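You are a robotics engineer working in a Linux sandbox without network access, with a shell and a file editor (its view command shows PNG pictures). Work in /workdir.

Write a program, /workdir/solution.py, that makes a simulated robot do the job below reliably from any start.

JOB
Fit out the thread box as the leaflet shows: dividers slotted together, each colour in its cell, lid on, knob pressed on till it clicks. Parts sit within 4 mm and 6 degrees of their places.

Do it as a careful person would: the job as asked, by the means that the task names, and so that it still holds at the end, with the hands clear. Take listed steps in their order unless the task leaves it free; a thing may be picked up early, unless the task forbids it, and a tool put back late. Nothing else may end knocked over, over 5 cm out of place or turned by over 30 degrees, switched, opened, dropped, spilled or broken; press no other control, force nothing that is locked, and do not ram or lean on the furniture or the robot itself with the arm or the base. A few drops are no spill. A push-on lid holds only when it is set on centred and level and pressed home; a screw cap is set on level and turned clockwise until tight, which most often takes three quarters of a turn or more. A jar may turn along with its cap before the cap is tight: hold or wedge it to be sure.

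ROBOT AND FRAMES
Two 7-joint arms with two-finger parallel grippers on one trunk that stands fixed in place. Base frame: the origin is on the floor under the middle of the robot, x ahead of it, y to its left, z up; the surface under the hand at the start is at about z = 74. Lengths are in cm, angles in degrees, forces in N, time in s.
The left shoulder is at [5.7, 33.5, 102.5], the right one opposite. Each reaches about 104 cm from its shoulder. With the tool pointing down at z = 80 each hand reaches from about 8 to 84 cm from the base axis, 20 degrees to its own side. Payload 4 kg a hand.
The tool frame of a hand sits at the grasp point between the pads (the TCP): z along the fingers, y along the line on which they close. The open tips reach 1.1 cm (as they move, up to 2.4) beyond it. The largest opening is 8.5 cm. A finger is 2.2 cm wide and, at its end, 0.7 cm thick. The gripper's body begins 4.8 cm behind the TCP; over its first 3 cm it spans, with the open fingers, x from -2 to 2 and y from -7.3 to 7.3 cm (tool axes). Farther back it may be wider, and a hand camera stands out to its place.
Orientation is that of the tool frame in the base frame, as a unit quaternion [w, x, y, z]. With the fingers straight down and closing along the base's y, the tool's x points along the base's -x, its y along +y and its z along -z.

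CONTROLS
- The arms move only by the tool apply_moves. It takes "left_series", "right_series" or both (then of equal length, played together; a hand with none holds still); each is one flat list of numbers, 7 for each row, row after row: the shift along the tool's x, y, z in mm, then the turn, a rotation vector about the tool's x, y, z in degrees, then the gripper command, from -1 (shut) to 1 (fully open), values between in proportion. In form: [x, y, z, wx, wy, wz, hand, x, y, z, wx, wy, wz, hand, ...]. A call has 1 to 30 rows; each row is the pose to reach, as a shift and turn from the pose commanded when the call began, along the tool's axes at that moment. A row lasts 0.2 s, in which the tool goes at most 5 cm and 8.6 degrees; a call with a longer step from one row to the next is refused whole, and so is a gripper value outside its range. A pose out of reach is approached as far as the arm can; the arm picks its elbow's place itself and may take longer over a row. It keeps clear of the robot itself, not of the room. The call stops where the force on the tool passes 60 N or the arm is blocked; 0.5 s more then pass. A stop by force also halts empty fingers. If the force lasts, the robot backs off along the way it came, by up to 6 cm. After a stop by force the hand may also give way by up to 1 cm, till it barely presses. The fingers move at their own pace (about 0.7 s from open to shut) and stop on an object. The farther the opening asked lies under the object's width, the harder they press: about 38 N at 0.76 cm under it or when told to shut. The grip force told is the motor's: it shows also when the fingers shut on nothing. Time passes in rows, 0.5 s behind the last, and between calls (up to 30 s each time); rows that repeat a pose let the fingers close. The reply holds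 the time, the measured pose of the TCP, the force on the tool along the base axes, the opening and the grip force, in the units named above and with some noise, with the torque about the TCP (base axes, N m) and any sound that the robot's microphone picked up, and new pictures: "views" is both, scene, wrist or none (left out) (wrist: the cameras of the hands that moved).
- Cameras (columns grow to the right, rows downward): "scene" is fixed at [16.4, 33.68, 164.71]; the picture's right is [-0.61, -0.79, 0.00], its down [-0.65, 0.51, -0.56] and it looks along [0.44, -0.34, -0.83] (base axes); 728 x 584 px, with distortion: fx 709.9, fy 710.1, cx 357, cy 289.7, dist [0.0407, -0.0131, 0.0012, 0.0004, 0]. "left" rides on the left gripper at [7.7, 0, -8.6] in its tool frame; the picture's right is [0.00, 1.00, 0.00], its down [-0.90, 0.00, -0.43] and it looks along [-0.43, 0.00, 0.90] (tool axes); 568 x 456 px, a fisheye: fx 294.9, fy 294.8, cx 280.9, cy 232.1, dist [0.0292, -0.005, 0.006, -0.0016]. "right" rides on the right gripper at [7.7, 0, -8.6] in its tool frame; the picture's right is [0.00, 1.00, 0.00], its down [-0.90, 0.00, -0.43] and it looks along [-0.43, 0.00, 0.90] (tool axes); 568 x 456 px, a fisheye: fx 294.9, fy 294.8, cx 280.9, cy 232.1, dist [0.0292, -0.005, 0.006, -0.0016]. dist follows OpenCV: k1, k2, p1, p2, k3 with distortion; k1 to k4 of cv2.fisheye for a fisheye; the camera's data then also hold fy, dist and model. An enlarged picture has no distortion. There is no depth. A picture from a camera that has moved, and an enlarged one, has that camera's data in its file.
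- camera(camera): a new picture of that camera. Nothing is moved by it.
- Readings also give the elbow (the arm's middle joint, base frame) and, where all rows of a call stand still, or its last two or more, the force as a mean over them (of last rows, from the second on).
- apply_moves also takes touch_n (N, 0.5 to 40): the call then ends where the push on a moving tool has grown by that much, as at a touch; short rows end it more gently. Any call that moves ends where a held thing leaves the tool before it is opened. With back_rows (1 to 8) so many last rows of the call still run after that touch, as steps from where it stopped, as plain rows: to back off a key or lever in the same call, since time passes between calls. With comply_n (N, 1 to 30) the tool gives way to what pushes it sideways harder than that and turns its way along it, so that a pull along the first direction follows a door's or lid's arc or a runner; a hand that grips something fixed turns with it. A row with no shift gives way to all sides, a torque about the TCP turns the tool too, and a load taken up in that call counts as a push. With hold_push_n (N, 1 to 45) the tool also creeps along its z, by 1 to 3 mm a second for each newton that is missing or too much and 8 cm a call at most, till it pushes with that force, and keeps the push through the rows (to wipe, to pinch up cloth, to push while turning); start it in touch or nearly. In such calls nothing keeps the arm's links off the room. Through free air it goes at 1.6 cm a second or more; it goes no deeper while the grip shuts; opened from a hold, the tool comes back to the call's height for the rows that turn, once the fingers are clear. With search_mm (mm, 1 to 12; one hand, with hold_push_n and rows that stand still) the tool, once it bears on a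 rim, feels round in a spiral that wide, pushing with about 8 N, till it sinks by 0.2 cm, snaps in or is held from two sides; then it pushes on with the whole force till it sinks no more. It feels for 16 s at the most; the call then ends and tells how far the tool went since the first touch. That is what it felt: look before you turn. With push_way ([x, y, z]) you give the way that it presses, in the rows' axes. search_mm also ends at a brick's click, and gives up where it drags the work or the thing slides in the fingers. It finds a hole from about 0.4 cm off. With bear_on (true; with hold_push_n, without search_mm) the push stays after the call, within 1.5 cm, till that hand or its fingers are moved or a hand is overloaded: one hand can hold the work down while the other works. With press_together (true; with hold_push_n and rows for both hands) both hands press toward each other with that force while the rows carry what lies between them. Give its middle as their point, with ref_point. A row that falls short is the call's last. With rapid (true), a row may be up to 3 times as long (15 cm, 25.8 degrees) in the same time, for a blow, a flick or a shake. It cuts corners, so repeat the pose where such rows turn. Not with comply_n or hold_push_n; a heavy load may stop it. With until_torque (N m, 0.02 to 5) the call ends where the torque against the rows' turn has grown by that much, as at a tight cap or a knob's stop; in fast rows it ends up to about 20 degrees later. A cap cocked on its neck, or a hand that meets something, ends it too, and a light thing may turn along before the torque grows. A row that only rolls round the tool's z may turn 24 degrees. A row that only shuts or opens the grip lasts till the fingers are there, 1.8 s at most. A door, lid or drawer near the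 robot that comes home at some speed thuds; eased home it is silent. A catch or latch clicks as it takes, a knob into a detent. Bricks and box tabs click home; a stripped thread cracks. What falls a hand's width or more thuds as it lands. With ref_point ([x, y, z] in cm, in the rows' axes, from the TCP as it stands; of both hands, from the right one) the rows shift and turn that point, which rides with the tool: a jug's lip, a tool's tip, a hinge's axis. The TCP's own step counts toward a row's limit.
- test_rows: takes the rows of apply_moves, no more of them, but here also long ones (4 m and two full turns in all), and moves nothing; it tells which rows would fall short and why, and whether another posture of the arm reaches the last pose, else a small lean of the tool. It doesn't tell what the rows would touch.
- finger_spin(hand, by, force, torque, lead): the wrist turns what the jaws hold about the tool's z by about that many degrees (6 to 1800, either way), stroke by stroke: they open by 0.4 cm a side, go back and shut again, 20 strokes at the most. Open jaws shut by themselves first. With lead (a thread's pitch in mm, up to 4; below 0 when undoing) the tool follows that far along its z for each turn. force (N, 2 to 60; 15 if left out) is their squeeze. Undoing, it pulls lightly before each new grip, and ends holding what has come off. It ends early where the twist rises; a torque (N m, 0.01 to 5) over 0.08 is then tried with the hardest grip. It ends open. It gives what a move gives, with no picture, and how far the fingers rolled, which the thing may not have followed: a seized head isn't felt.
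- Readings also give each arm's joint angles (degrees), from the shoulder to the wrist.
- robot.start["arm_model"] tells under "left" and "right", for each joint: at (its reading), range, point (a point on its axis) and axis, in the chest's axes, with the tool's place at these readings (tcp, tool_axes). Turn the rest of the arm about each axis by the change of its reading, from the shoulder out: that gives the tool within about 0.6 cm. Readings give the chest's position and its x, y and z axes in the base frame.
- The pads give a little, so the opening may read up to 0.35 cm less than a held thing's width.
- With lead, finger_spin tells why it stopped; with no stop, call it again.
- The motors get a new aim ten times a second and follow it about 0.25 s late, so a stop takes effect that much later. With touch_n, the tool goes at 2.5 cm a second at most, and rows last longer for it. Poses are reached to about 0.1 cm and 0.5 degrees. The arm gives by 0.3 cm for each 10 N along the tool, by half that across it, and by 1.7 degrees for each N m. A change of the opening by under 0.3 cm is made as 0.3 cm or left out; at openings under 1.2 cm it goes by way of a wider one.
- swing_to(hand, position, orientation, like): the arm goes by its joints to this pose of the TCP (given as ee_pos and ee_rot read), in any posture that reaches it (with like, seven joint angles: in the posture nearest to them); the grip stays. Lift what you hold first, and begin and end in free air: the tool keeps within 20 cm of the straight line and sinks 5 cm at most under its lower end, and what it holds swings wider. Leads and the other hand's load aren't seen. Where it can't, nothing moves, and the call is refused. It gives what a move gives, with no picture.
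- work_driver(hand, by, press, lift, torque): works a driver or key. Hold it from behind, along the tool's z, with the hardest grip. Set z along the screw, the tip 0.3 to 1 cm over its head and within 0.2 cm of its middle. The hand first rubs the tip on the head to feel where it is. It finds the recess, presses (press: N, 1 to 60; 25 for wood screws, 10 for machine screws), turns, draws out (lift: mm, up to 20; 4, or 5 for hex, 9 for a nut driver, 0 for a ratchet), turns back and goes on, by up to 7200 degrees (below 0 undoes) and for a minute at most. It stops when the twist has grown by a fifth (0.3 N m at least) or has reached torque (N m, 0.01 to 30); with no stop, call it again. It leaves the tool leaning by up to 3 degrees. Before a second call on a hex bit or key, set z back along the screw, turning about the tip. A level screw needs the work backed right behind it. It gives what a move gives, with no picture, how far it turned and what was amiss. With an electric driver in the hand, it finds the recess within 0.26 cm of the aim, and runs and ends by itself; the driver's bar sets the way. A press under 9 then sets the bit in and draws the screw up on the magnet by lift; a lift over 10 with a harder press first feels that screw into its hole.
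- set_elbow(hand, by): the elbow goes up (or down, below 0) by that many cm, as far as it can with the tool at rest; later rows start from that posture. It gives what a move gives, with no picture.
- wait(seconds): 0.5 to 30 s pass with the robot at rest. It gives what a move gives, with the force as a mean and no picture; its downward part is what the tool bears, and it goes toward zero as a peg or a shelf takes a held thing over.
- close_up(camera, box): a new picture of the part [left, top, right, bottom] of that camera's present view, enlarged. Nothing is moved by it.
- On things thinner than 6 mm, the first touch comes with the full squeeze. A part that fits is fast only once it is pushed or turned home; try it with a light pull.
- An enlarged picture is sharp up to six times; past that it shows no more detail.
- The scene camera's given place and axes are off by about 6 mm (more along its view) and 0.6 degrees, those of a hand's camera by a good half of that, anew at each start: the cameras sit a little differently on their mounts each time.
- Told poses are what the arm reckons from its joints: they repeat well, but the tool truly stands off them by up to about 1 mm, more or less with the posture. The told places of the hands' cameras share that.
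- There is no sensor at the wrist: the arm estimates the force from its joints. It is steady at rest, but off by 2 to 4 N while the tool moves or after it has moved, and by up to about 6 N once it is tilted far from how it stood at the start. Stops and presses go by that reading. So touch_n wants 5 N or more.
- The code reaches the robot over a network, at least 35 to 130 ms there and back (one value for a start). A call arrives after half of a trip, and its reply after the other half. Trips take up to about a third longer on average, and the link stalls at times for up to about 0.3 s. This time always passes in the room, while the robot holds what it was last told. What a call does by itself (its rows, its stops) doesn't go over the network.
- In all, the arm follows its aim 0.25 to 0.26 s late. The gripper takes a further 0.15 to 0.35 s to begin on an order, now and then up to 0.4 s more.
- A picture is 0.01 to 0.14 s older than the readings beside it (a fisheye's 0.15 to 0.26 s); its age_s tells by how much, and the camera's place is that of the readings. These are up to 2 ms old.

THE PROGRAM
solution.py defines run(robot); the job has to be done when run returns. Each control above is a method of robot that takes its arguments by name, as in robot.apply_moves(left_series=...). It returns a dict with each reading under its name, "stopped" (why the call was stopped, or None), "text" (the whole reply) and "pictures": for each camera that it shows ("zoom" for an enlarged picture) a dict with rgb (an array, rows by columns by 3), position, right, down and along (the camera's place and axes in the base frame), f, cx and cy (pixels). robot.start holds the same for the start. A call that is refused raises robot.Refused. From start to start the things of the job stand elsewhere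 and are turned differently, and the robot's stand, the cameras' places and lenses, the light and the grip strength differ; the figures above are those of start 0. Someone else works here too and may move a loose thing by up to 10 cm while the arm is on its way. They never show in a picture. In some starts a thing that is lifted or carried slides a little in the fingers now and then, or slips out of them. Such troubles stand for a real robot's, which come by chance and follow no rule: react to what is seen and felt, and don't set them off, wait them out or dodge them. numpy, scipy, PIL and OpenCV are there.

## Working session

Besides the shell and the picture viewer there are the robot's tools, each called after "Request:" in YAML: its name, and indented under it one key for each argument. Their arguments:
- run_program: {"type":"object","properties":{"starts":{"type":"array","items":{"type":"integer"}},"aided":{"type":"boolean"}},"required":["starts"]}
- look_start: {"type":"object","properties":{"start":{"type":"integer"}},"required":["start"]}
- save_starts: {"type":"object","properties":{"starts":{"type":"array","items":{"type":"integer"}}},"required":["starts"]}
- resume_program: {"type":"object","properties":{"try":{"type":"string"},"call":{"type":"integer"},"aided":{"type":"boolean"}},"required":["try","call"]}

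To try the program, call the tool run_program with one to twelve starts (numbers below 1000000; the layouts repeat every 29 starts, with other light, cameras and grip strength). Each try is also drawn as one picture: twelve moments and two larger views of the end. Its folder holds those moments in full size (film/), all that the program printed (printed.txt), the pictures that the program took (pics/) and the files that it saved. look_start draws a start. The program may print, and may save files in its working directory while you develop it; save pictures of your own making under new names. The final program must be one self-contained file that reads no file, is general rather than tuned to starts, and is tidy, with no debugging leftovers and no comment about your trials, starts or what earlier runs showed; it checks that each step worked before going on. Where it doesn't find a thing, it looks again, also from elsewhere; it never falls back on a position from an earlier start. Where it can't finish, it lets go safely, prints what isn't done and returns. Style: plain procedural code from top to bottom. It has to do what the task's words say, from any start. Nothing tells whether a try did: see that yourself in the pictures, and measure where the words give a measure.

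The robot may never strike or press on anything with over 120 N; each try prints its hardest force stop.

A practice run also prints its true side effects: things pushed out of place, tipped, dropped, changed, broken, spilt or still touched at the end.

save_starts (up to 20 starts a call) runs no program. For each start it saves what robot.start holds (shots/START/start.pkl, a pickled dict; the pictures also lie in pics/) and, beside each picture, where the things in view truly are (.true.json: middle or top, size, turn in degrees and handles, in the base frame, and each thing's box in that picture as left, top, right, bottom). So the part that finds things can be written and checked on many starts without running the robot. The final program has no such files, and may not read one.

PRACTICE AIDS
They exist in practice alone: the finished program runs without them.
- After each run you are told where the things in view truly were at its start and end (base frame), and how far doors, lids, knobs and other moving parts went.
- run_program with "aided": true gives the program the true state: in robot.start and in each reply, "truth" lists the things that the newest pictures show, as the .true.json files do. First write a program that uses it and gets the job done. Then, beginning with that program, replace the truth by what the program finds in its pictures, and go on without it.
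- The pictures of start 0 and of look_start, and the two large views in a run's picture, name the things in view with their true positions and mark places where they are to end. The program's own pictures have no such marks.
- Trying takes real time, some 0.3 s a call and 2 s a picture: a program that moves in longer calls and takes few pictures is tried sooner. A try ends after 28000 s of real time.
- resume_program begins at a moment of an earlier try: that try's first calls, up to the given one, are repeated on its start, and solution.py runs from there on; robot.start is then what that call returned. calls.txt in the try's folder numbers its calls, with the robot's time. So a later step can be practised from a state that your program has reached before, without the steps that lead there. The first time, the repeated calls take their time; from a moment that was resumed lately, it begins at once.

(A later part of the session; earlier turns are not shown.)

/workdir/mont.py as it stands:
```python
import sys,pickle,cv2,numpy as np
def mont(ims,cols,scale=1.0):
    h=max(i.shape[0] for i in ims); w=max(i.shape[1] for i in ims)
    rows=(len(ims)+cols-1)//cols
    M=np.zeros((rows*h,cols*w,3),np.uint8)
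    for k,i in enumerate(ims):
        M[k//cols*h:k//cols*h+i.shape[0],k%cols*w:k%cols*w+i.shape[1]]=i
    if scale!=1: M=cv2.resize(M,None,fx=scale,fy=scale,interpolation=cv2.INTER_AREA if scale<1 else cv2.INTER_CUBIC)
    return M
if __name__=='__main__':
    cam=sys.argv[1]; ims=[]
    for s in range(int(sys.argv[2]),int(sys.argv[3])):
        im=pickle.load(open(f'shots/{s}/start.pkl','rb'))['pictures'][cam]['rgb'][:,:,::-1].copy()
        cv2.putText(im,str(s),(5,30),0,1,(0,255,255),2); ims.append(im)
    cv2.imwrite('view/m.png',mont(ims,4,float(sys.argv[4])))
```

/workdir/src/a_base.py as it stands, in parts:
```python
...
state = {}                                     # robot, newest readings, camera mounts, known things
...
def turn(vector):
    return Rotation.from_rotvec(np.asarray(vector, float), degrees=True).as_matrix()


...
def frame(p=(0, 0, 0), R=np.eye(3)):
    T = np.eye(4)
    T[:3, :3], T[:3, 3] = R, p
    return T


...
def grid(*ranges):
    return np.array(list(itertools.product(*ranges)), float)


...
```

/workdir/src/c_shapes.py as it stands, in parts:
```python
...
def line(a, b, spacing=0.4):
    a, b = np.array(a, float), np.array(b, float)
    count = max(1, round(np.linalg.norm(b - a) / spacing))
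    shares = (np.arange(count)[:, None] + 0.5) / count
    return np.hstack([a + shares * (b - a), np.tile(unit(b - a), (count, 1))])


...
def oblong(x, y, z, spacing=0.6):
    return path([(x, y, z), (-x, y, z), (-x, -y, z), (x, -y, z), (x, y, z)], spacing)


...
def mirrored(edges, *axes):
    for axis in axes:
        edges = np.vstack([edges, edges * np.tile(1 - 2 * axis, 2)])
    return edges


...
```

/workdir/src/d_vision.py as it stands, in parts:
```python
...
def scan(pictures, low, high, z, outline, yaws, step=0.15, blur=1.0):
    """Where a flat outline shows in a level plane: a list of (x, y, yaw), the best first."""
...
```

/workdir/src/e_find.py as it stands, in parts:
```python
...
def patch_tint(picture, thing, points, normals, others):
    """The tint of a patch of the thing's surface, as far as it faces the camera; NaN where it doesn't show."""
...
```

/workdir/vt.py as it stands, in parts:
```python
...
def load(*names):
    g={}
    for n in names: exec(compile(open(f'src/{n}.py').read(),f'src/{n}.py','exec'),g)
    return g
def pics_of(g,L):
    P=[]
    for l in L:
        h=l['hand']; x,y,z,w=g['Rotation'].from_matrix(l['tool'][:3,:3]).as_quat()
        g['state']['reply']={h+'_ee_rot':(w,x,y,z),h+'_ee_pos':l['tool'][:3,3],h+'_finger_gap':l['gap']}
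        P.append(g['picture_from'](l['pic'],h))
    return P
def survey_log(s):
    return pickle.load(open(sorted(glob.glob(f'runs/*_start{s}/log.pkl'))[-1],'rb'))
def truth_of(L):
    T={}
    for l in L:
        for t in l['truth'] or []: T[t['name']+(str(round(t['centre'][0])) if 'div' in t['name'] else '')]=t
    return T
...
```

```bash
cd /workdir; cat src/dev_log.py src/t_survey.py vt.py v7.py tr.sh lv.py; ls; ls runs
```

```text
import sys as _sys, pickle as _pickle
_log=open('trace.txt','w'); _call=call; _n=[0]; _pics=[]
def note(*a): print(*a,file=_log,flush=True)
def call(name,**kw):
    r=_call(name,**kw); _n[0]+=1
    if name in('camera','close_up'): note(f'#{_n[0]} {name}'); return r
    hand=kw.get('hand') or ('left' if 'left_series' in kw else 'right' if 'right_series' in kw else state.get('_h','left')); state['_h']=hand
    T=tool(hand); f=_sys._getframe(1); st=[]
    while f and len(st)<6:
        if f.f_code.co_name not in('send','<module>','_run_code','_run_module_as_main'): st.append(f.f_code.co_name)
        f=f.f_back
    o={k:v for k,v in kw.items() if k not in('left_series','right_series','position','orientation','like','hand')}
    note(f"#{_n[0]} t{r['time_s']} {'<'.join(st[:4])} {hand[0]} n{len(kw.get(hand+'_series',[]))//7} {o} p{r[hand+'_ee_pos']} yaw{heading(np.cross(Z,T[:3,1])):.1f} lean{angle_between(T[:3,2],-Z):.1f} F{r[hand+'_ft_force']} g{gap(hand)}/{r[hand+'_grasp_force']} q{[round(v) for v in r[hand+'_joint angles']]}", r['stopped'] or '', ' '.join(l for l in r['text'].split('\n') if l and not l.startswith(('time_s','left','right','chest','stopped'))))
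    return r

import pickle,time
LENS=frame((7.7,0,-8.6),np.array([[0,1,0],[-0.9028,0,-0.43],[-0.43,0,0.9028]]).T)
def view_pose(R,target,dist):
    return frame(np.array(target,float)-dist*R@LENS[:3,2]-R@LENS[:3,3],R)
VIEWS=[(-80,0,60,22,35),(-20,25,66,8,32),(0,25,73,28,34),(0,25,52,32,34),(80,0,60,18,35),(140,0,63,12,32)]
def run(robot):
    start_state(robot); log=[]; t0=time.time()
    for hand in SIDE: swing(hand,frame((34,31*SIDE[hand],106),aim(0)))
    for hand in ('right','left'):
        s=SIDE[hand]
        for yaw,pitch,x,y,dist in VIEWS:
            T=view_pose(aim(yaw*s,pitch),(x,y*s,76),dist)
            st=move(hand,T,rest=2,views='wrist')
            r=state['reply']
            log.append(dict(hand=hand,pic=r['pictures'][hand],gap=gap(hand),tool=tool(hand),truth=r.get('truth')))
        move(hand,frame((34,31*s,106),aim(0)))
    pickle.dump(log,open('log.pkl','wb')); print(round(t0),round(time.time()))
# offline helpers for vision tests
import sys,pickle,glob,time,cv2,numpy as np
from mont import mont
def load(*names):
    g={}
    for n in names: exec(compile(open(f'src/{n}.py').read(),f'src/{n}.py','exec'),g)
    return g
def pics_of(g,L):
    P=[]
    for l in L:
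        h=l['hand']; x,y,z,w=g['Rotation'].from_matrix(l['tool'][:3,:3]).as_quat()
        g['state']['reply']={h+'_ee_rot':(w,x,y,z),h+'_ee_pos':l['tool'][:3,3],h+'_finger_gap':l['gap']}
        P.append(g['picture_from'](l['pic'],h))
    return P
def survey_log(s):
    return pickle.load(open(sorted(glob.glob(f'runs/*_start{s}/log.pkl'))[-1],'rb'))
def truth_of(L):
    T={}
    for l in L:
        for t in l['truth'] or []: T[t['name']+(str(round(t['centre'][0])) if 'div' in t['name'] else '')]=t
    return T
def overlay(g,p,things,others=(),sc=2,gam=.7):
    im=(255*(p['rgb'][:,:,::-1]/255)**gam).astype(np.uint8); im=cv2.resize(im,None,fx=sc,fy=sc,interpolation=cv2.INTER_CUBIC)
    for t in things:
        E=g['seen_edges'](p,t,[*things,*others])
        for u in g['project'](p,E[:,:3]): cv2.circle(im,tuple(np.round(((u+.5)*sc-.5)*16).astype(int).tolist()),10,(0,0,255),-1,cv2.LINE_AA,4)
    return im
def crop(g,p,things,c,half=4.5,size=260,others=(),draw=True):
    u=g['project'](p,np.array([c],float))[0]; r=half*p['focal'][0]/np.linalg.norm(g['eye_of'](p)-c); s=size/2/r
    M=np.array([[s,0,size/2-s*u[0]],[0,s,size/2-s*u[1]]])
    im=cv2.warpAffine((255*(p['rgb'][:,:,::-1]/255)**.7).astype(np.uint8),M,(size,size),flags=cv2.INTER_CUBIC)
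    for t in things if draw else []:
        E=g['seen_edges'](p,t,[*things,*others])
        for v in g['project'](p,E[:,:3]): cv2.circle(im,tuple(np.round((M@[*v,1])*16).astype(int).tolist()),10,(0,0,255),-1,cv2.LINE_AA,4)
    return im
from vt import *
g=load('a_base','b_motion','c_shapes','d_vision','e_find'); globals().update(g)
np.set_printoptions(precision=2,suppress=True,linewidth=200)
ims=[]; CAL={}
for s in map(int,sys.argv[1:]):
    L=survey_log(s); T=truth_of(L); state.update(mount={h:np.eye(4) for h in SIDE},wood={h:np.array([.12,-.19,0]) for h in SIDE},things={}); t0=time.time(); P=pics_of(g,L)
    take_stock(P); th=state['things']; out=[]; worst=0; emin={}
    for n in NAMES:
        if n not in th: out.append(f'MISSING {n}'); continue
        t=th[n]; k=t['kind']; c=carry(t['pose'],(0,0,{'box':2.8,'lid':3.6}.get(k,0)))
        C=[v for m,v in T.items() if (n+' reel'==m if k=='reel' else k in m and not(k=='lid' and 'knob' in m))]; v=min(C,key=lambda v:np.linalg.norm(c-v['centre'])); d=c-v['centre']
        ti=tilt_of(t); dt=abs(ti-v['tilt']) if k!='reel' else abs(min(ti,180-ti)-min(v['tilt'],180-v['tilt']))
        emin[k]=min(emin.get(k,9),round(float(t['evidence']),2)); mf=misfit(n,t,P)
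        if abs(d).max()>.16 or dt>4 or mf>.3: out.append(f'{n} {d} t{ti:.0f}/{v["tilt"]} m{mf:.2f}'+(f' {t["tint"]}' if mf>.3 and k!='divider' else ''))
    b=th['box']; b2=dict(b,pose=b['pose']@frame(R=turn(Z*180)))
    if abs(wrap(heading(b['pose'][:3,0])-T['thread box']['yaw']))>90: b,b2=b2,b
    print(s,round(time.time()-t0),emin,'label',np.array(label_marks(P,b)),np.array(label_marks(P,b2)),'; '.join(out))
    ims.append(cv2.cvtColor(((state['ground'][::-1,::-1]-74)*400).astype(np.uint8),8)); CAL[s]=dict(state,reply=None)
cv2.imwrite('view/m.png',mont(ims,4,1.3)); pickle.dump(CAL,open(f'cal_{sys.argv[1]}.pkl','wb'))
#!/bin/bash
R=${1:-$(ls -d runs/* | tail -1)}
grep -v '^#[0-9]* camera\|^#[0-9]* close_up' $R/trace.txt | sed 's/; the commanded pose[^;]*\(got\|one\)//; s/<run//; s/stopped in row \([0-9]*\) ([a-z]* hand): the force on the tool changed by as much as was asked/TOUCH\1/; s/ {}//'
import sys,pickle,cv2,glob
from mont import mont
L=pickle.load(open(glob.glob(f'runs/*_start{sys.argv[1]}/log.pkl')[-1],'rb'))
idx=[int(a) for a in sys.argv[4:]] or range(len(L))
cv2.imwrite('view/m.png',mont([L[i]['pic']['rgb'][:,:,::-1].copy() for i in idx],int(sys.argv[2]),float(sys.argv[3])))
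cal.pkl
cal_116.pkl
cal_122.pkl
dv.py
leaf.py
lib0.py
lv.py
m0.pkl
m1.py
m2.py
m3.py
m4.py
m5.py
m6.py
mont.py
mv.py
ortho.py
pics
runs
shots
solution.py
src
src_old
start0
tab.py
tr.sh
v1.py
v2.py
v3.py
v4.py
v5.py
v6.py
v7.py
v8.py
view
vt.py
002_start1
004_start4
005_start27
006_start17
007_start17
008_start0
009_start0
010_start0
011_start0
012_start3
013_start3
014_start0
015_start0
016_start116
016_start117
016_start118
016_start119
016_start120
016_start121
016_start122
016_start123
016_start124
016_start125
016_start126
016_start127
```

View /workdir/start0/pics/000_scene.png

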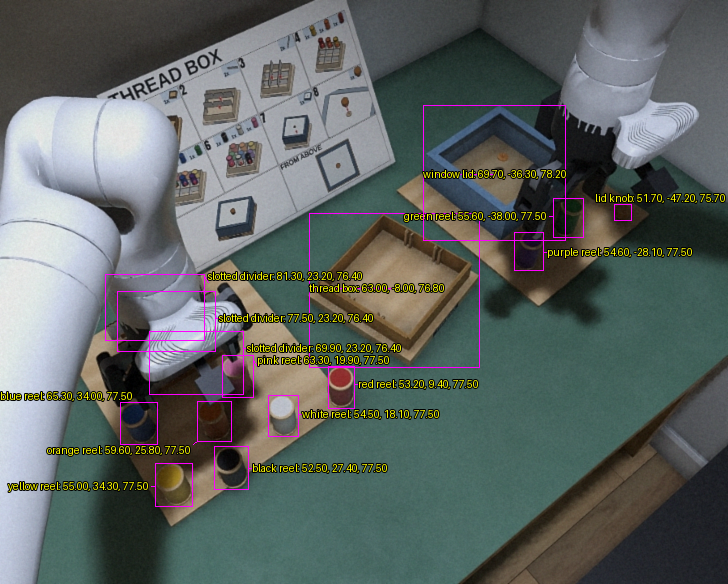

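```bash
cd /workdir; cat tab.py; python3 tab.py 0 29 | cut -c1-420; cat src/t_mech3.py
```

```text
import json,pickle,sys
for s in range(int(sys.argv[1]),int(sys.argv[2])):
    d=pickle.load(open(f'shots/{s}/start.pkl','rb'))
    T={}
    for c in ['scene','left','right']:
        for t in json.load(open(f'shots/{s}/pics/000_{c}.true.json'))['things']:
            T[(t['name'],tuple(t['centre']))]=t
    print('==',s,'L',d['left_ee_pos'],'R',d['right_ee_pos'],'cam',d['pictures']['scene']['position'])
    print('  '+'; '.join(f"{t['name'].replace(' reel','').replace('slotted divider','div')} {t['centre']} y{t['yaw']:.0f}"+(f" t{t['tilt']}" if t['tilt'] else '')+(f" {t['size']}" if t['name'] in('thread box',) else '') for t in T.values()))
== 0 L [53.69, 27.58, 101.43] R [43.7, -14.54, 107.16] cam [ 16.4   33.68 164.71]
  thread box [63.0, -8.0, 76.8] y-74 [19.0, 19.0, 5.6]; div [69.9, 23.2, 76.4] y-90; div [73.7, 23.2, 76.4] y-90; div [77.5, 23.2, 76.4] y-90 t180; div [81.3, 23.2, 76.4] y-90 t180; red [53.2, 9.4, 77.5] y-90; orange [59.6, 25.8, 77.5] y0; yellow [55.0, 34.3, 77.5] y-169; green [55.6, -38.0, 77.5] y-174; blue [65.3, 34.0, 77.5] y-30; purple [54.6, -28.1, 77.5] y-119; pink [63.3, 19.9, 77.5] y-90; white [54.5, 18.1, 7
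== 1 L [48.94, 23.62, 99.82] R [41.44, -19.87, 107.9] cam [  6.31  77.49 232.15]
  thread box [67.2, -9.8, 76.8] y-8 [19.0, 19.0, 5.6]; div [69.9, 18.2, 76.4] y-90; div [73.7, 18.2, 76.4] y-90; div [77.5, 18.2, 76.4] y-90 t180; div [81.3, 18.2, 76.4] y-90 t180; red [59.7, 7.2, 77.5] y-77; orange [63.3, 28.2, 77.5] y-90; yellow [55.5, 22.3, 77.5] y-31; green [62.3, -38.2, 77.5] y-123; blue [53.1, 7.5, 77.5] y88; purple [60.9, -46.8, 77.5] y-34; pink [47.6, 15.3, 75.7] y90 t90; white [55.3, 28.4, 7
== 2 L [52.84, 38.85, 99.26] R [45.31, -7.93, 103.68] cam [ 17.3   68.35 143.37]
  thread box [72.1, 5.7, 76.8] y-94 [19.0, 19.0, 5.6]; div [74.9, 33.2, 76.4] y-90; div [78.7, 33.2, 76.4] y-90; div [82.5, 33.2, 76.4] y-90 t180; div [86.3, 33.2, 76.4] y-90 t180; red [60.7, 34.4, 77.5] y-134; orange [68.3, 43.2, 77.5] y-90; yellow [58.8, 41.9, 77.5] y-155; green [64.5, -14.3, 77.5] y-114; blue [63.5, 22.9, 77.5] y135; purple [59.0, -42.2, 75.7] y175 t90; pink [68.3, 29.9, 77.5] y-90; white [52.3, 2
== 3 L [51.74, 35.4, 106.32] R [37.49, -2.89, 100.31] cam [ 30.44  71.26 156.09]
  thread box [70.9, 9.5, 76.8] y169 [19.0, 19.0, 5.6]; div [74.9, 38.2, 76.4] y-90; div [78.7, 38.2, 76.4] y-90; div [82.5, 38.2, 76.4] y-90 t180; div [86.3, 38.2, 76.4] y-90 t180; red [60.8, 41.6, 77.5] y-90; orange [66.5, 49.0, 77.5] y35; yellow [59.2, 50.1, 77.5] y-117; green [59.5, -34.1, 76.9] y-112; blue [68.2, 26.0, 77.5] y-52; purple [48.8, -30.1, 75.7] y-88 t91; pink [69.9, 38.5, 77.5] y171; white [62.1, 34.
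== 4 L [49.25, 41.45, 101.7] R [37.54, -2.78, 103.57] cam [ 36.68  11.51 181.55]
  thread box [64.1, 10.6, 76.8] y-10 [19.0, 19.0, 5.6]; div [64.9, 38.2, 76.4] y-90; div [68.7, 38.2, 76.4] y-90; div [72.5, 38.2, 76.4] y-90 t180; div [76.3, 38.2, 76.4] y-90 t180; red [42.5, 40.9, 75.7] y-91 t90; orange [58.3, 48.2, 77.5] y-90; yellow [52.8, 41.8, 77.5] y179; green [51.3, -14.8, 77.5] y-90; blue [48.3, 28.0, 77.5] y83; purple [51.3, -7.8, 77.5] y-90; pink [59.0, 39.4, 77.5] y77; white [50.8, 34.9, 
== 5 L [50.15, 37.69, 103.38] R [45.31, -7.68, 105.62] cam [ 16.47 -35.19 214.49]
  thread box [64.2, -1.6, 76.8] y-92 [19.0, 19.0, 5.6]; div [64.9, 28.2, 76.4] y-90; div [68.7, 28.2, 76.4] y-90; div [72.5, 28.2, 76.4] y-90 t180; div [76.3, 28.2, 76.4] y-90 t180; red [51.6, 31.3, 77.5] y86; orange [56.6, 38.6, 77.5] y65; yellow [42.9, 38.6, 75.7] y85 t90; green [51.1, -47.0, 75.7] y-1 t90; blue [53.4, 15.9, 77.5] y-140; purple [54.8, -28.3, 77.5] y98; pink [54.2, 25.3, 77.5] y-159; white [47.8, 23
== 6 L [52.72, 37.31, 108.64] R [52.11, -15.47, 98.82] cam [-20.41  75.31 166.53]
  thread box [65.0, -4.4, 76.8] y-87 [19.0, 19.0, 5.6]; div [64.9, 23.2, 76.4] y-90; div [68.7, 23.2, 76.4] y-90; div [72.5, 23.2, 76.4] y-90 t180; div [76.3, 23.2, 76.4] y-90 t180; red [50.8, 26.5, 77.5] y-90; orange [58.3, 33.2, 77.5] y-90; yellow [50.8, 33.2, 77.5] y-90; green [47.9, -53.2, 75.7] y175 t90; blue [58.4, 18.0, 77.5] y7; purple [49.1, -22.4, 77.5] y81; pink [51.7, 9.6, 77.5] y-90; white [48.0, 16.7, 7
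== 7 L [48.64, 24.23, 102.56] R [49.86, -21.71, 100.8] cam [ 26.04 -34.2  217.05]
  thread box [69.4, -4.7, 76.8] y100 [19.0, 19.0, 5.6]; div [69.9, 23.2, 76.4] y-90; div [73.7, 23.2, 76.4] y-90; div [77.5, 23.2, 76.4] y-90 t180; div [81.3, 23.2, 76.4] y-90 t180; red [53.9, 13.5, 77.5] y-93; orange [63.3, 33.2, 77.5] y-90; yellow [55.8, 33.2, 77.5] y-90; green [59.8, -24.7, 77.5] y-150; blue [61.7, 10.8, 77.5] y0; purple [60.0, -40.1, 77.5] y113; pink [63.3, 17.8, 77.5] y-33; white [54.8, 23.5, 77
== 8 L [53.02, 33.49, 101.65] R [50.42, -20.12, 105.16] cam [ 13.37  42.98 166.42]
  thread box [70.0, 0.7, 76.8] y-85 [19.0, 19.0, 5.6]; div [69.9, 28.2, 76.4] y-90; div [73.7, 28.2, 76.4] y-90; div [77.5, 28.2, 76.4] y-90 t180; div [81.3, 28.2, 76.4] y-90 t180; red [56.1, 28.1, 77.5] y164; orange [55.6, 16.0, 77.5] y7; yellow [53.8, 38.3, 77.5] y152; green [46.9, -42.9, 76.9] y-2; blue [63.3, 18.2, 77.5] y-90; purple [57.6, -29.1, 77.5] y-177; pink [64.8, 24.8, 77.5] y145; white [55.8, 22.3, 77.5
== 9 L [51.43, 43.0, 105.44] R [44.92, -9.68, 107.86] cam [  5.53  -1.9  216.4 ]
  thread box [66.5, 5.2, 76.8] y97 [19.0, 19.0, 5.6]; div [64.9, 33.2, 76.4] y-90; div [68.7, 33.2, 76.4] y-90; div [72.5, 33.2, 76.4] y-90 t180; div [76.3, 33.2, 76.4] y-90 t180; red [50.0, 39.4, 77.5] y-87; orange [57.3, 19.3, 77.5] y86; yellow [55.7, 43.6, 77.5] y129; green [50.2, -16.6, 77.5] y-38; blue [49.1, 20.0, 77.5] y168; purple [55.6, -40.5, 75.7] y4 t90; pink [58.3, 29.9, 77.5] y-90; white [50.7, 26.7, 77
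== 10 L [46.78, 27.82, 104.97] R [37.39, -4.25, 107.89] cam [ 35.15  67.41 163.58]
  thread box [66.2, 3.7, 76.8] y-169 [19.0, 19.0, 5.6]; div [64.9, 33.2, 76.4] y-90; div [68.7, 33.2, 76.4] y-90; div [72.5, 33.2, 76.4] y-90 t180; div [76.3, 33.2, 76.4] y-90 t180; red [50.8, 42.4, 77.5] y0; orange [48.3, 22.0, 77.5] y-77; yellow [59.1, 45.0, 77.5] y-170; green [56.2, -16.3, 77.5] y-139; blue [55.6, 19.9, 77.5] y-162; purple [41.2, -34.9, 76.9] y157; pink [59.3, 27.3, 77.5] y148; white [51.9, 33.9, 
== 11 L [43.1, 33.14, 108.94] R [45.12, -9.17, 108.49] cam [ 37.39 -13.01 182.74]
  thread box [65.5, 6.6, 76.8] y-93 [19.0, 19.0, 5.6]; div [69.9, 33.2, 76.4] y-90; div [73.7, 33.2, 76.4] y-90; div [77.5, 33.2, 76.4] y-90 t180; div [81.3, 33.2, 76.4] y-90 t180; red [55.8, 36.5, 77.5] y-90; orange [63.6, 39.8, 77.5] y42; yellow [55.8, 43.2, 77.5] y-90; green [56.3, -34.0, 77.5] y-76; blue [64.3, 20.3, 77.5] y-59; purple [57.4, -10.5, 77.5] y104; pink [57.1, 29.1, 77.5] y28; white [54.3, 22.8, 77.5
== 12 L [41.96, 18.81, 108.87] R [43.53, -14.79, 107.23] cam [  6.01  87.46 161.36]
  thread box [64.7, -7.5, 76.8] y-91 [19.0, 19.0, 5.6]; div [69.9, 23.2, 76.4] y-90; div [73.7, 23.2, 76.4] y-90; div [77.5, 23.2, 76.4] y-90 t180; div [81.3, 23.2, 76.4] y-90 t180; red [54.4, 27.8, 77.5] y-8; orange [63.3, 33.2, 77.5] y-90; yellow [55.0, 33.9, 77.5] y138; green [59.7, -34.6, 77.5] y175; blue [64.9, 17.9, 77.5] y-112; purple [54.3, -23.7, 77.5] y165; pink [64.2, 6.0, 76.9] y20; white [52.9, 12.3, 77.
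== 13 L [51.8, 40.98, 103.22] R [37.45, -4.06, 104.23] cam [ 15.82 126.55 138.83]
  thread box [61.2, 9.3, 76.8] y102 [19.0, 19.0, 5.6]; div [64.9, 38.2, 76.4] y-90; div [68.7, 38.2, 76.4] y-90; div [72.5, 38.2, 76.4] y-90 t180; div [76.3, 38.2, 76.4] y-90 t180; red [50.8, 41.5, 77.5] y-90; orange [59.8, 49.8, 77.5] y-177; yellow [50.8, 48.2, 77.5] y-90; green [51.5, -31.3, 77.5] y90; blue [58.3, 28.2, 77.5] y-90; purple [49.7, -8.0, 77.5] y-109; pink [52.1, 28.5, 77.5] y53; white [50.8, 34.9, 77.
== 14 L [46.9, 27.45, 107.87] R [44.71, -10.82, 104.37] cam [ 37.03  85.23 110.3 ]
  thread box [68.5, -5.4, 76.8] y80 [19.0, 19.0, 5.6]; div [69.9, 23.2, 76.4] y-90; div [73.7, 23.2, 76.4] y-90; div [77.5, 23.2, 76.4] y-90 t180; div [81.3, 23.2, 76.4] y-90 t180; red [46.8, 24.5, 75.7] y-95 t90; orange [62.3, 33.4, 77.5] y-53; yellow [55.8, 33.2, 77.5] y-90; green [60.6, -46.1, 77.5] y36; blue [62.1, 10.5, 77.5] y129; purple [55.7, -27.5, 77.5] y-60; pink [63.3, 19.9, 77.5] y-90; white [55.6, 15.7,
== 15 L [46.85, 27.52, 101.81] R [44.06, -13.1, 107.95] cam [  2.48 122.26 202.22]
  thread box [64.7, -0.2, 76.8] y-8 [19.0, 19.0, 5.6]; div [64.9, 28.2, 76.4] y-90; div [68.7, 28.2, 76.4] y-90; div [72.5, 28.2, 76.4] y-90 t180; div [76.3, 28.2, 76.4] y-90 t180; red [47.9, 30.9, 77.5] y72; orange [59.5, 17.4, 77.5] y4; yellow [59.6, 39.6, 77.5] y-34; green [50.3, -28.4, 77.5] y132; blue [53.2, 15.0, 77.5] y58; purple [53.2, -19.8, 77.5] y38; pink [58.3, 24.9, 77.5] y-90; white [50.8, 24.9, 77.5] y
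== 16 L [44.39, 31.39, 104.14] R [53.5, -9.58, 99.26] cam [ 34.88  59.7  165.46]
  thread box [62.7, 5.1, 76.8] y-91 [19.0, 19.0, 5.6]; div [64.9, 33.2, 76.4] y-90; div [68.7, 33.2, 76.4] y-90; div [72.5, 33.2, 76.4] y-90 t180; div [76.3, 33.2, 76.4] y-90 t180; red [51.0, 34.8, 77.5] y9; orange [59.2, 42.8, 77.5] y59; yellow [50.8, 43.2, 77.5] y-90; green [51.3, -19.8, 77.5] y-90; blue [58.9, 16.7, 77.2] y19 t42; purple [49.9, -31.2, 77.5] y-169; pink [58.3, 29.9, 77.5] y-90; white [50.5, 22.8, 7
== 17 L [54.3, 40.87, 99.39] R [37.47, -3.12, 106.14] cam [ 44.11   7.72 188.11]
  thread box [68.2, 8.0, 76.8] y-176 [19.0, 19.0, 5.6]; div [73.9, 35.8, 76.4] y-92; div [77.7, 35.7, 76.4] y-92; div [81.5, 35.5, 76.4] y-92 t180; div [85.3, 35.4, 76.4] y-92 t180; red [57.0, 39.3, 77.5] y-57; orange [67.6, 46.0, 77.5] y-92; yellow [61.1, 48.1, 77.5] y93; green [61.4, -25.0, 77.5] y173; blue [64.2, 32.3, 77.5] y-109; purple [65.6, -17.9, 77.5] y-76; pink [60.7, 25.5, 77.5] y-74; white [58.0, 33.1, 7
== 18 L [50.02, 45.46, 101.31] R [45.69, -5.65, 99.35] cam [  1.67  65.45 139.37]
  thread box [68.3, 3.2, 76.8] y-88 [19.0, 19.0, 5.6]; div [69.9, 33.2, 76.4] y-90; div [73.7, 33.2, 76.4] y-90; div [77.5, 33.2, 76.4] y-90 t180; div [81.3, 33.2, 76.4] y-90 t180; red [54.2, 40.4, 77.5] y161; orange [65.0, 45.0, 77.5] y-68; yellow [52.9, 16.8, 76.9] y-88; green [55.8, -31.5, 77.5] y-143; blue [62.2, 19.9, 77.5] y-131; purple [54.5, -19.6, 77.5] y-45; pink [65.3, 28.3, 77.5] y34; white [52.8, 28.1, 7
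== 19 L [50.96, 18.8, 104.61] R [43.92, -13.74, 106.72] cam [ 38.97  45.6  167.04]
  thread box [72.0, -6.3, 76.8] y-87 [19.0, 19.0, 5.6]; div [74.9, 23.2, 76.4] y-90; div [78.7, 23.2, 76.4] y-90; div [82.5, 23.2, 76.4] y-90 t180; div [86.3, 23.2, 76.4] y-90 t180; red [58.6, 26.3, 77.5] y-44; orange [67.9, 28.6, 77.5] y-127; yellow [69.7, 18.9, 77.5] y59; green [60.3, -37.3, 77.5] y-109; blue [61.7, 11.7, 77.5] y156; purple [62.4, -22.9, 77.5] y160; pink [62.3, 18.4, 77.5] y-57; white [52.3, 20.0, 
== 20 L [43.78, 32.21, 106.94] R [44.55, -11.36, 107.78] cam [ 23.94  75.72 190.45]
  thread box [68.8, 5.2, 76.8] y-90 [19.0, 19.0, 5.6]; div [69.9, 33.2, 76.4] y-90; div [73.7, 33.2, 76.4] y-90; div [77.5, 33.2, 76.4] y-90 t180; div [81.3, 33.2, 76.4] y-90 t180; red [55.8, 36.5, 77.5] y-90; orange [58.5, 43.5, 77.5] y-54; yellow [62.5, 26.4, 77.5] y116; green [55.2, -33.2, 77.5] y-84; blue [61.0, 16.7, 77.2] y-76 t41; purple [54.4, -16.5, 77.5] y119; pink [52.7, 16.2, 76.9] y43; white [55.8, 26.3,
== 21 L [50.64, 19.58, 99.4] R [51.16, -18.35, 103.53] cam [ 29.6   90.83 172.85]
  thread box [66.0, -8.1, 76.8] y96 [19.0, 19.0, 5.6]; div [74.9, 23.2, 76.4] y-90; div [78.7, 23.2, 76.4] y-90; div [82.5, 23.2, 76.4] y-90 t180; div [86.3, 23.2, 76.4] y-90 t180; red [60.8, 26.5, 77.5] y-90; orange [52.4, 17.5, 75.7] y90 t90; yellow [60.8, 33.2, 77.5] y-90; green [59.1, -47.8, 77.5] y163; blue [67.9, 6.2, 75.7] y175 t90; purple [61.6, -27.0, 77.5] y93; pink [69.3, 19.2, 77.5] y-75; white [62.3, 9.9
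== 22 L [42.02, 18.71, 107.58] R [51.19, -18.25, 99.43] cam [ 41.59  66.15 147.  ]
  thread box [69.9, -5.9, 76.8] y-5 [19.0, 19.0, 5.6]; div [69.9, 23.2, 76.4] y-90; div [73.7, 23.2, 76.4] y-90; div [77.5, 23.2, 76.4] y-90 t180; div [81.3, 23.2, 76.4] y-90 t180; red [47.4, 23.9, 75.7] y-86 t91; orange [63.3, 33.2, 77.5] y-90; yellow [57.0, 17.0, 77.5] y98; green [55.1, -33.7, 77.5] y-143; blue [53.3, 9.5, 77.5] y-135; purple [56.3, -22.8, 77.5] y-90; pink [63.3, 19.9, 77.5] y-90; white [63.0, 10.7
== 23 L [53.03, 30.11, 101.72] R [50.42, -20.23, 101.16] cam [ 21.47  -5.56 179.82]
  thread box [67.1, -7.8, 76.8] y-90 [19.0, 19.0, 5.6]; div [64.9, 23.2, 76.4] y-90; div [68.7, 23.2, 76.4] y-90; div [72.5, 23.2, 76.4] y-90 t180; div [76.3, 23.2, 76.4] y-90 t180; red [49.8, 27.0, 77.5] y135; orange [52.5, 34.8, 77.5] y33; yellow [50.7, 6.5, 76.9] y9; green [51.4, -20.8, 77.5] y-70; blue [54.2, 5.3, 75.7] y-15 t91; purple [45.9, -45.9, 77.5] y67; pink [58.3, 19.9, 77.5] y-90; white [48.2, 20.6, 77.
== 24 L [49.01, 23.48, 104.89] R [53.48, -9.59, 100.96] cam [ 25.42  68.76 150.96]
  thread box [63.9, -1.4, 76.8] y-85 [19.0, 19.0, 5.6]; div [64.9, 28.2, 76.4] y-90; div [68.7, 28.2, 76.4] y-90; div [72.5, 28.2, 76.4] y-90 t180; div [76.3, 28.2, 76.4] y-90 t180; red [50.8, 31.5, 77.5] y-90; orange [52.2, 38.3, 77.5] y177; yellow [42.5, 38.0, 75.7] y-93 t90; green [49.5, -31.9, 77.5] y-48; blue [47.9, 22.5, 77.5] y-165; purple [50.9, -17.7, 77.5] y61; pink [54.3, 23.0, 77.5] y-139; white [48.2, 12
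== 25 L [52.18, 44.39, 99.02] R [44.5, -11.67, 105.68] cam [ 11.9   71.47 148.33]
  thread box [58.7, 1.4, 76.8] y173 [19.0, 19.0, 5.6]; div [64.9, 28.2, 76.4] y-90; div [68.7, 28.2, 76.4] y-90; div [72.5, 28.2, 76.4] y-90 t180; div [76.3, 28.2, 76.4] y-90 t180; red [50.8, 31.5, 77.5] y-90; orange [54.8, 38.1, 77.5] y147; yellow [57.7, 16.1, 77.5] y-149; green [52.3, -18.8, 77.5] y-98; blue [48.4, 18.1, 77.5] y33; purple [48.8, -40.2, 77.5] y24; pink [59.9, 22.1, 77.5] y-66; white [50.8, 24.9, 77.
== 26 L [45.22, 30.17, 109.12] R [44.62, -10.98, 109.45] cam [  7.65  74.65 140.64]
  thread box [63.7, 4.9, 76.8] y-1 [19.0, 19.0, 5.6]; div [64.9, 33.2, 76.4] y-90; div [68.7, 33.2, 76.4] y-90; div [72.5, 33.2, 76.4] y-90 t180; div [76.3, 33.2, 76.4] y-90 t180; red [43.3, 32.7, 75.7] y89 t90; orange [58.3, 43.2, 77.5] y-90; yellow [49.6, 38.7, 77.5] y-6; green [49.8, -15.3, 77.5] y165; blue [58.3, 23.2, 77.5] y-90; purple [50.8, -35.0, 77.5] y16; pink [56.4, 30.3, 77.5] y-23; white [48.0, 25.8, 77
== 27 L [45.26, 30.03, 103.24] R [45.19, -8.96, 103.84] cam [ 24.34  79.34 186.09]
  thread box [61.2, 0.9, 76.8] y-179 [19.0, 19.0, 5.6]; div [64.9, 28.2, 76.4] y-90; div [68.7, 28.2, 76.4] y-90; div [72.5, 28.2, 76.4] y-90 t180; div [76.3, 28.2, 76.4] y-90 t180; red [42.3, 31.2, 75.7] y-93 t90; orange [58.3, 38.2, 77.5] y-90; yellow [48.8, 38.3, 77.5] y-17; green [42.4, -40.1, 75.7] y-90 t90; blue [58.2, 14.9, 77.5] y-164; purple [49.5, -17.1, 77.5] y-179; pink [57.0, 23.2, 77.5] y-91; white [49.
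== 28 L [35.76, 69.91, 100.64] R [52.74, -13.03, 99.73] cam [ 31.96  86.77 167.51]
  thread box [70.0, -5.7, 76.8] y-89 [19.0, 19.0, 5.6]; div [69.9, 28.2, 76.4] y-90; div [73.7, 28.2, 76.4] y-90; div [77.5, 28.2, 76.4] y-90 t180; div [81.3, 28.2, 76.4] y-90 t180; red [56.5, 17.7, 77.5] y162; orange [63.3, 38.2, 77.5] y-90; yellow [55.8, 38.2, 77.5] y-90; green [55.6, -28.3, 77.5] y-91; blue [62.5, 19.3, 77.5] y-132; purple [60.2, -20.2, 77.5] y-136; pink [58.1, 8.5, 76.9] y-26; white [64.9, 27.3, 
def tr(name,r=None):
    r=r or state['reply']
    return [(t['centre'],t['yaw'],t['tilt']) for t in r.get('truth',[]) if name in t['name']]
def snap(name,hand):
    r=call('camera',camera=hand); note('   TRUTH',name,tr(name,r)); return tr(name,r)
def run(robot):
    state.update(robot=robot, reply=robot.start, opening={'left':8.5,'right':2}, shoulder={'left':np.array([5.7,33.5,102.5]),'right':np.array([5.7,-33.5,102.5])})
    def at(tipP,R,op): return frame(np.array(tipP)-R[:,2]*tip_reach(op),R)
    h='right'; call('wait',seconds=.5)
    lid=np.array(snap('window lid',h)[0][0])
    set_opening(h,4.5)
    k=np.array(snap('knob',h)[0][0]) if tr('knob') else np.array([51.7, -47.2, 75.7])
    for dz in (14,8,4,2,2):
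        G=at(k-Z*.1,aim(0),2.4); move(h,shifted(G,Z*dz),rest=2); k=np.array(snap('knob',h)[0][0])
    G=at(k-Z*.1,aim(0),2.4)
    move(h,G,step=.5,touch_n=8); set_opening(h,0); snap('knob',h)
    move(h,shifted(G,Z*14)); G=at(lid+Z*(2.9+1.0),aim(0),2.4); move(h,shifted(G,Z*4)); move(h,shifted(G,Z*1.2),rest=2);move(h,shifted(G,Z*1.2),rest=2); snap('knob',h)
    move(h,shifted(G,-Z*.3),step=.15,touch_n=6); snap('knob',h)
    send(h,[tool(h)]*10,hold_push_n=15); snap('knob',h)
    send(h,[tool(h)]*10,hold_push_n=25); snap('knob',h)
    send(h,[tool(h)]*10,hold_push_n=35); snap('knob',h)
    move(h,shifted(tool(h),Z*1),step=.15,touch_n=6); snap('knob',h); snap('window',h); move(h,shifted(tool(h),-Z*1),step=.15,touch_n=6)
    set_opening(h,4.5); move(h,shifted(tool(h),Z*8)); snap('knob',h)
```

```bash
cd /workdir; cat > v9.py <<'EOF'
from vt import *
g=load('a_base','b_motion','c_shapes','d_vision','e_find'); globals().update(g)
np.set_printoptions(precision=2,suppress=True,linewidth=200)
CAL={**pickle.load(open('cal_116.pkl','rb')),**pickle.load(open('cal_122.pkl','rb'))}
for s in map(int,sys.argv[1:]):
    L=survey_log(s); T=truth_of(L); state.update(CAL[s]); P=pics_of(g,L)
    for n in DIVIDERS: state['things'].pop(n,None)
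    known=list(state['things'].values())
    D=[v for k,v in T.items() if 'div' in k]
    out=[]
    for name,outline in (('old',oblong(7.8,.2,0,.15)),('new',np.vstack([oblong(7.8,.2,0,.15),mirrored(line((8.2,.2,0),(10.5,.2,0),.15),X,Y)[:,[0,1,2,4,3,5]],mirrored(line((7.8,0,0),(7.8,.2,0),.04),X,Y)]))):
        pk=scan(P,*AREA,78.2,outline,np.arange(0,180,1.5))
        r=[]
        for v in D:
            d=[np.hypot(x-v['centre'][0],y-v['centre'][1]) for x,y,_ in pk]; i=int(np.argmin(d)); r.append(f'{i}:{d[i]:.1f}')
        out.append(name+' '+' '.join(r))
    ti=[]; fl=[]
    for v in D:
        t=dict(kind='divider',pose=frame(v['centre'],turn(Z*v['yaw'])@turn(X*v['tilt'])),play=STANDING)
        v['t']=t
    oth=known+[v['t'] for v in D]
    for v in D:
        t=v['t']; fit([t],P,oth,searches=(.2,0))
        pts=grid([-6.5,-5,-1,0,1,5,6.5],[.2,-.2],[-1,0,1]); nr=np.sign(pts*Y)
        top=grid([-7,-6,-5,-4,-1,0,1,4,5,6,7],[0],[1.8,-1.8])
        a=np.array([patch_tint(p,t,pts,nr,oth) for p in P]); b=np.array([patch_tint(p,t,top,np.sign(top*Z),oth) for p in P])
        ti.append(f'{np.nanmedian(a,0)}{np.nanmedian(b,0)[:2]}')
    print(s,' | '.join(out),' '.join(ti))
EOF
python3 v9.py 116 117 118 119 120 121 2>/dev/null > /tmp/a.txt & python3 v9.py 122 123 124 125 126 127 2>/dev/null > /tmp/b.txt; wait; cat /tmp/a.txt /tmp/b.txt
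```

```text
116 old 4:0.1 12:0.0 2:0.0 3:0.2 | new 2:0.1 7:0.2 0:0.0 5:0.0 [-0.05  0.17 -0.41][ 0.05 -0.05] [-0.09  0.19 -0.59][ 0.06 -0.06] [-0.06  0.15 -0.95][ 0.03 -0.01] [-0.1   0.21 -0.52][-0.01 -0.03]
117 old 3:0.1 15:0.2 1:0.2 0:0.3 | new 2:0.1 10:0.2 3:0.2 8:0.3 [-0.04  0.13 -0.63][ 0.06 -0.05] [-0.06  0.15 -0.97][ 0.05 -0.02] [-0.06  0.14 -1.05][ 0.04 -0.01] [-0.07  0.18 -0.61][-0.03  0.02]
118 old 4:0.1 15:0.2 7:0.1 0:0.1 | new 4:0.1 7:0.2 3:0.1 1:0.1 [-0.11  0.21  0.13][0.02 0.  ] [-0.13  0.23 -0.12][0.01 0.02] [-0.14  0.23 -0.12][ 0.01 -0.  ] [-0.15  0.24 -0.07][-0.16  0.09]
119 old 4:0.2 8:0.3 1:0.3 0:0.4 | new 4:0.2 8:0.3 0:0.3 1:0.4 [-0.07  0.18 -0.38][-0.06  0.16] [-0.1   0.2  -0.43][0.02 0.01] [-0.1   0.2  -0.37][ 0.03 -0.  ] [-0.11  0.21 -0.45][-0.11  0.06]
120 old 1:0.0 6:0.1 7:0.0 0:0.1 | new 0:0.0 2:0.1 4:0.0 5:0.1 [nan nan nan][ 0.08 -0.07] [-0.09  0.2  -0.52][ 0.07 -0.05] [-0.09  0.2  -0.45][ 0.07 -0.06] [-0.08  0.2  -0.42][ 0.06 -0.05]
121 old 2:0.1 5:0.2 4:0.1 3:0.2 | new 1:0.1 6:0.1 4:0.1 5:0.2 [-0.07  0.18 -0.31][ 0.07 -0.05] [-0.09  0.2  -0.63][ 0.05 -0.03] [-0.1   0.21 -0.6 ][ 0.03 -0.01] [-0.1   0.21 -0.56][ 0.03 -0.02]
122 old 3:0.0 4:0.0 5:0.1 2:0.0 | new 4:0.1 6:0.0 5:0.1 2:0.0 [-0.04  0.09 -1.02][ 0.05 -0.04] [-0.1   0.2  -0.64][ 0.05 -0.02] [-0.09  0.2  -0.57][ 0.05 -0.06] [-0.1   0.2  -0.52][ 0.03 -0.04]
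123 old 4:0.1 8:0.2 3:0.2 1:0.2 | new 2:0.1 6:0.2 1:0.2 4:0.1 [-0.07  0.17 -0.31][ 0.06 -0.03] [-0.08  0.19 -0.51][ 0.08 -0.05] [-0.06  0.17 -0.89][ 0.04 -0.03] [-0.1   0.22 -0.52][-0.07 -0.02]
124 old 6:0.1 26:0.1 3:0.1 2:0.1 | new 4:0.1 11:0.1 1:0.1 8:0.1 [-0.08  0.18 -0.41][ 0.07 -0.05] [-0.09  0.2  -0.6 ][ 0.06 -0.05] [-0.09  0.21 -0.65][ 0.06 -0.05] [-0.1   0.21 -0.58][-0.03 -0.03]
125 old 3:0.0 6:0.1 4:0.1 1:0.1 | new 1:0.0 7:0.1 3:0.1 5:0.1 [nan nan nan][ 0.05 -0.04] [-0.1   0.21 -0.43][ 0.05 -0.04] [-0.1   0.21 -0.39][ 0.04 -0.04] [-0.09  0.22 -0.46][ 0.05 -0.05]
126 old 1:0.2 9:0.1 2:0.2 0:0.2 | new 0:0.2 7:0.1 4:0.1 2:0.2 [nan nan nan][ 0.05 -0.05] [-0.09  0.2  -0.57][ 0.05 -0.02] [-0.09  0.2  -0.54][ 0.04 -0.  ] [-0.09  0.21 -0.53][ 0.04 -0.01]
127 old 4:0.1 7:0.2 3:0.0 2:0.1 | new 4:0.1 6:0.1 5:0.0 3:0.1 [-0.07  0.18 -0.36][ 0.06 -0.04] [-0.08  0.2  -0.53][ 0.06 -0.03] [-0.08  0.2  -0.58][ 0.06 -0.03] [-0.09  0.2  -0.51][-0.05 -0.  ]
```

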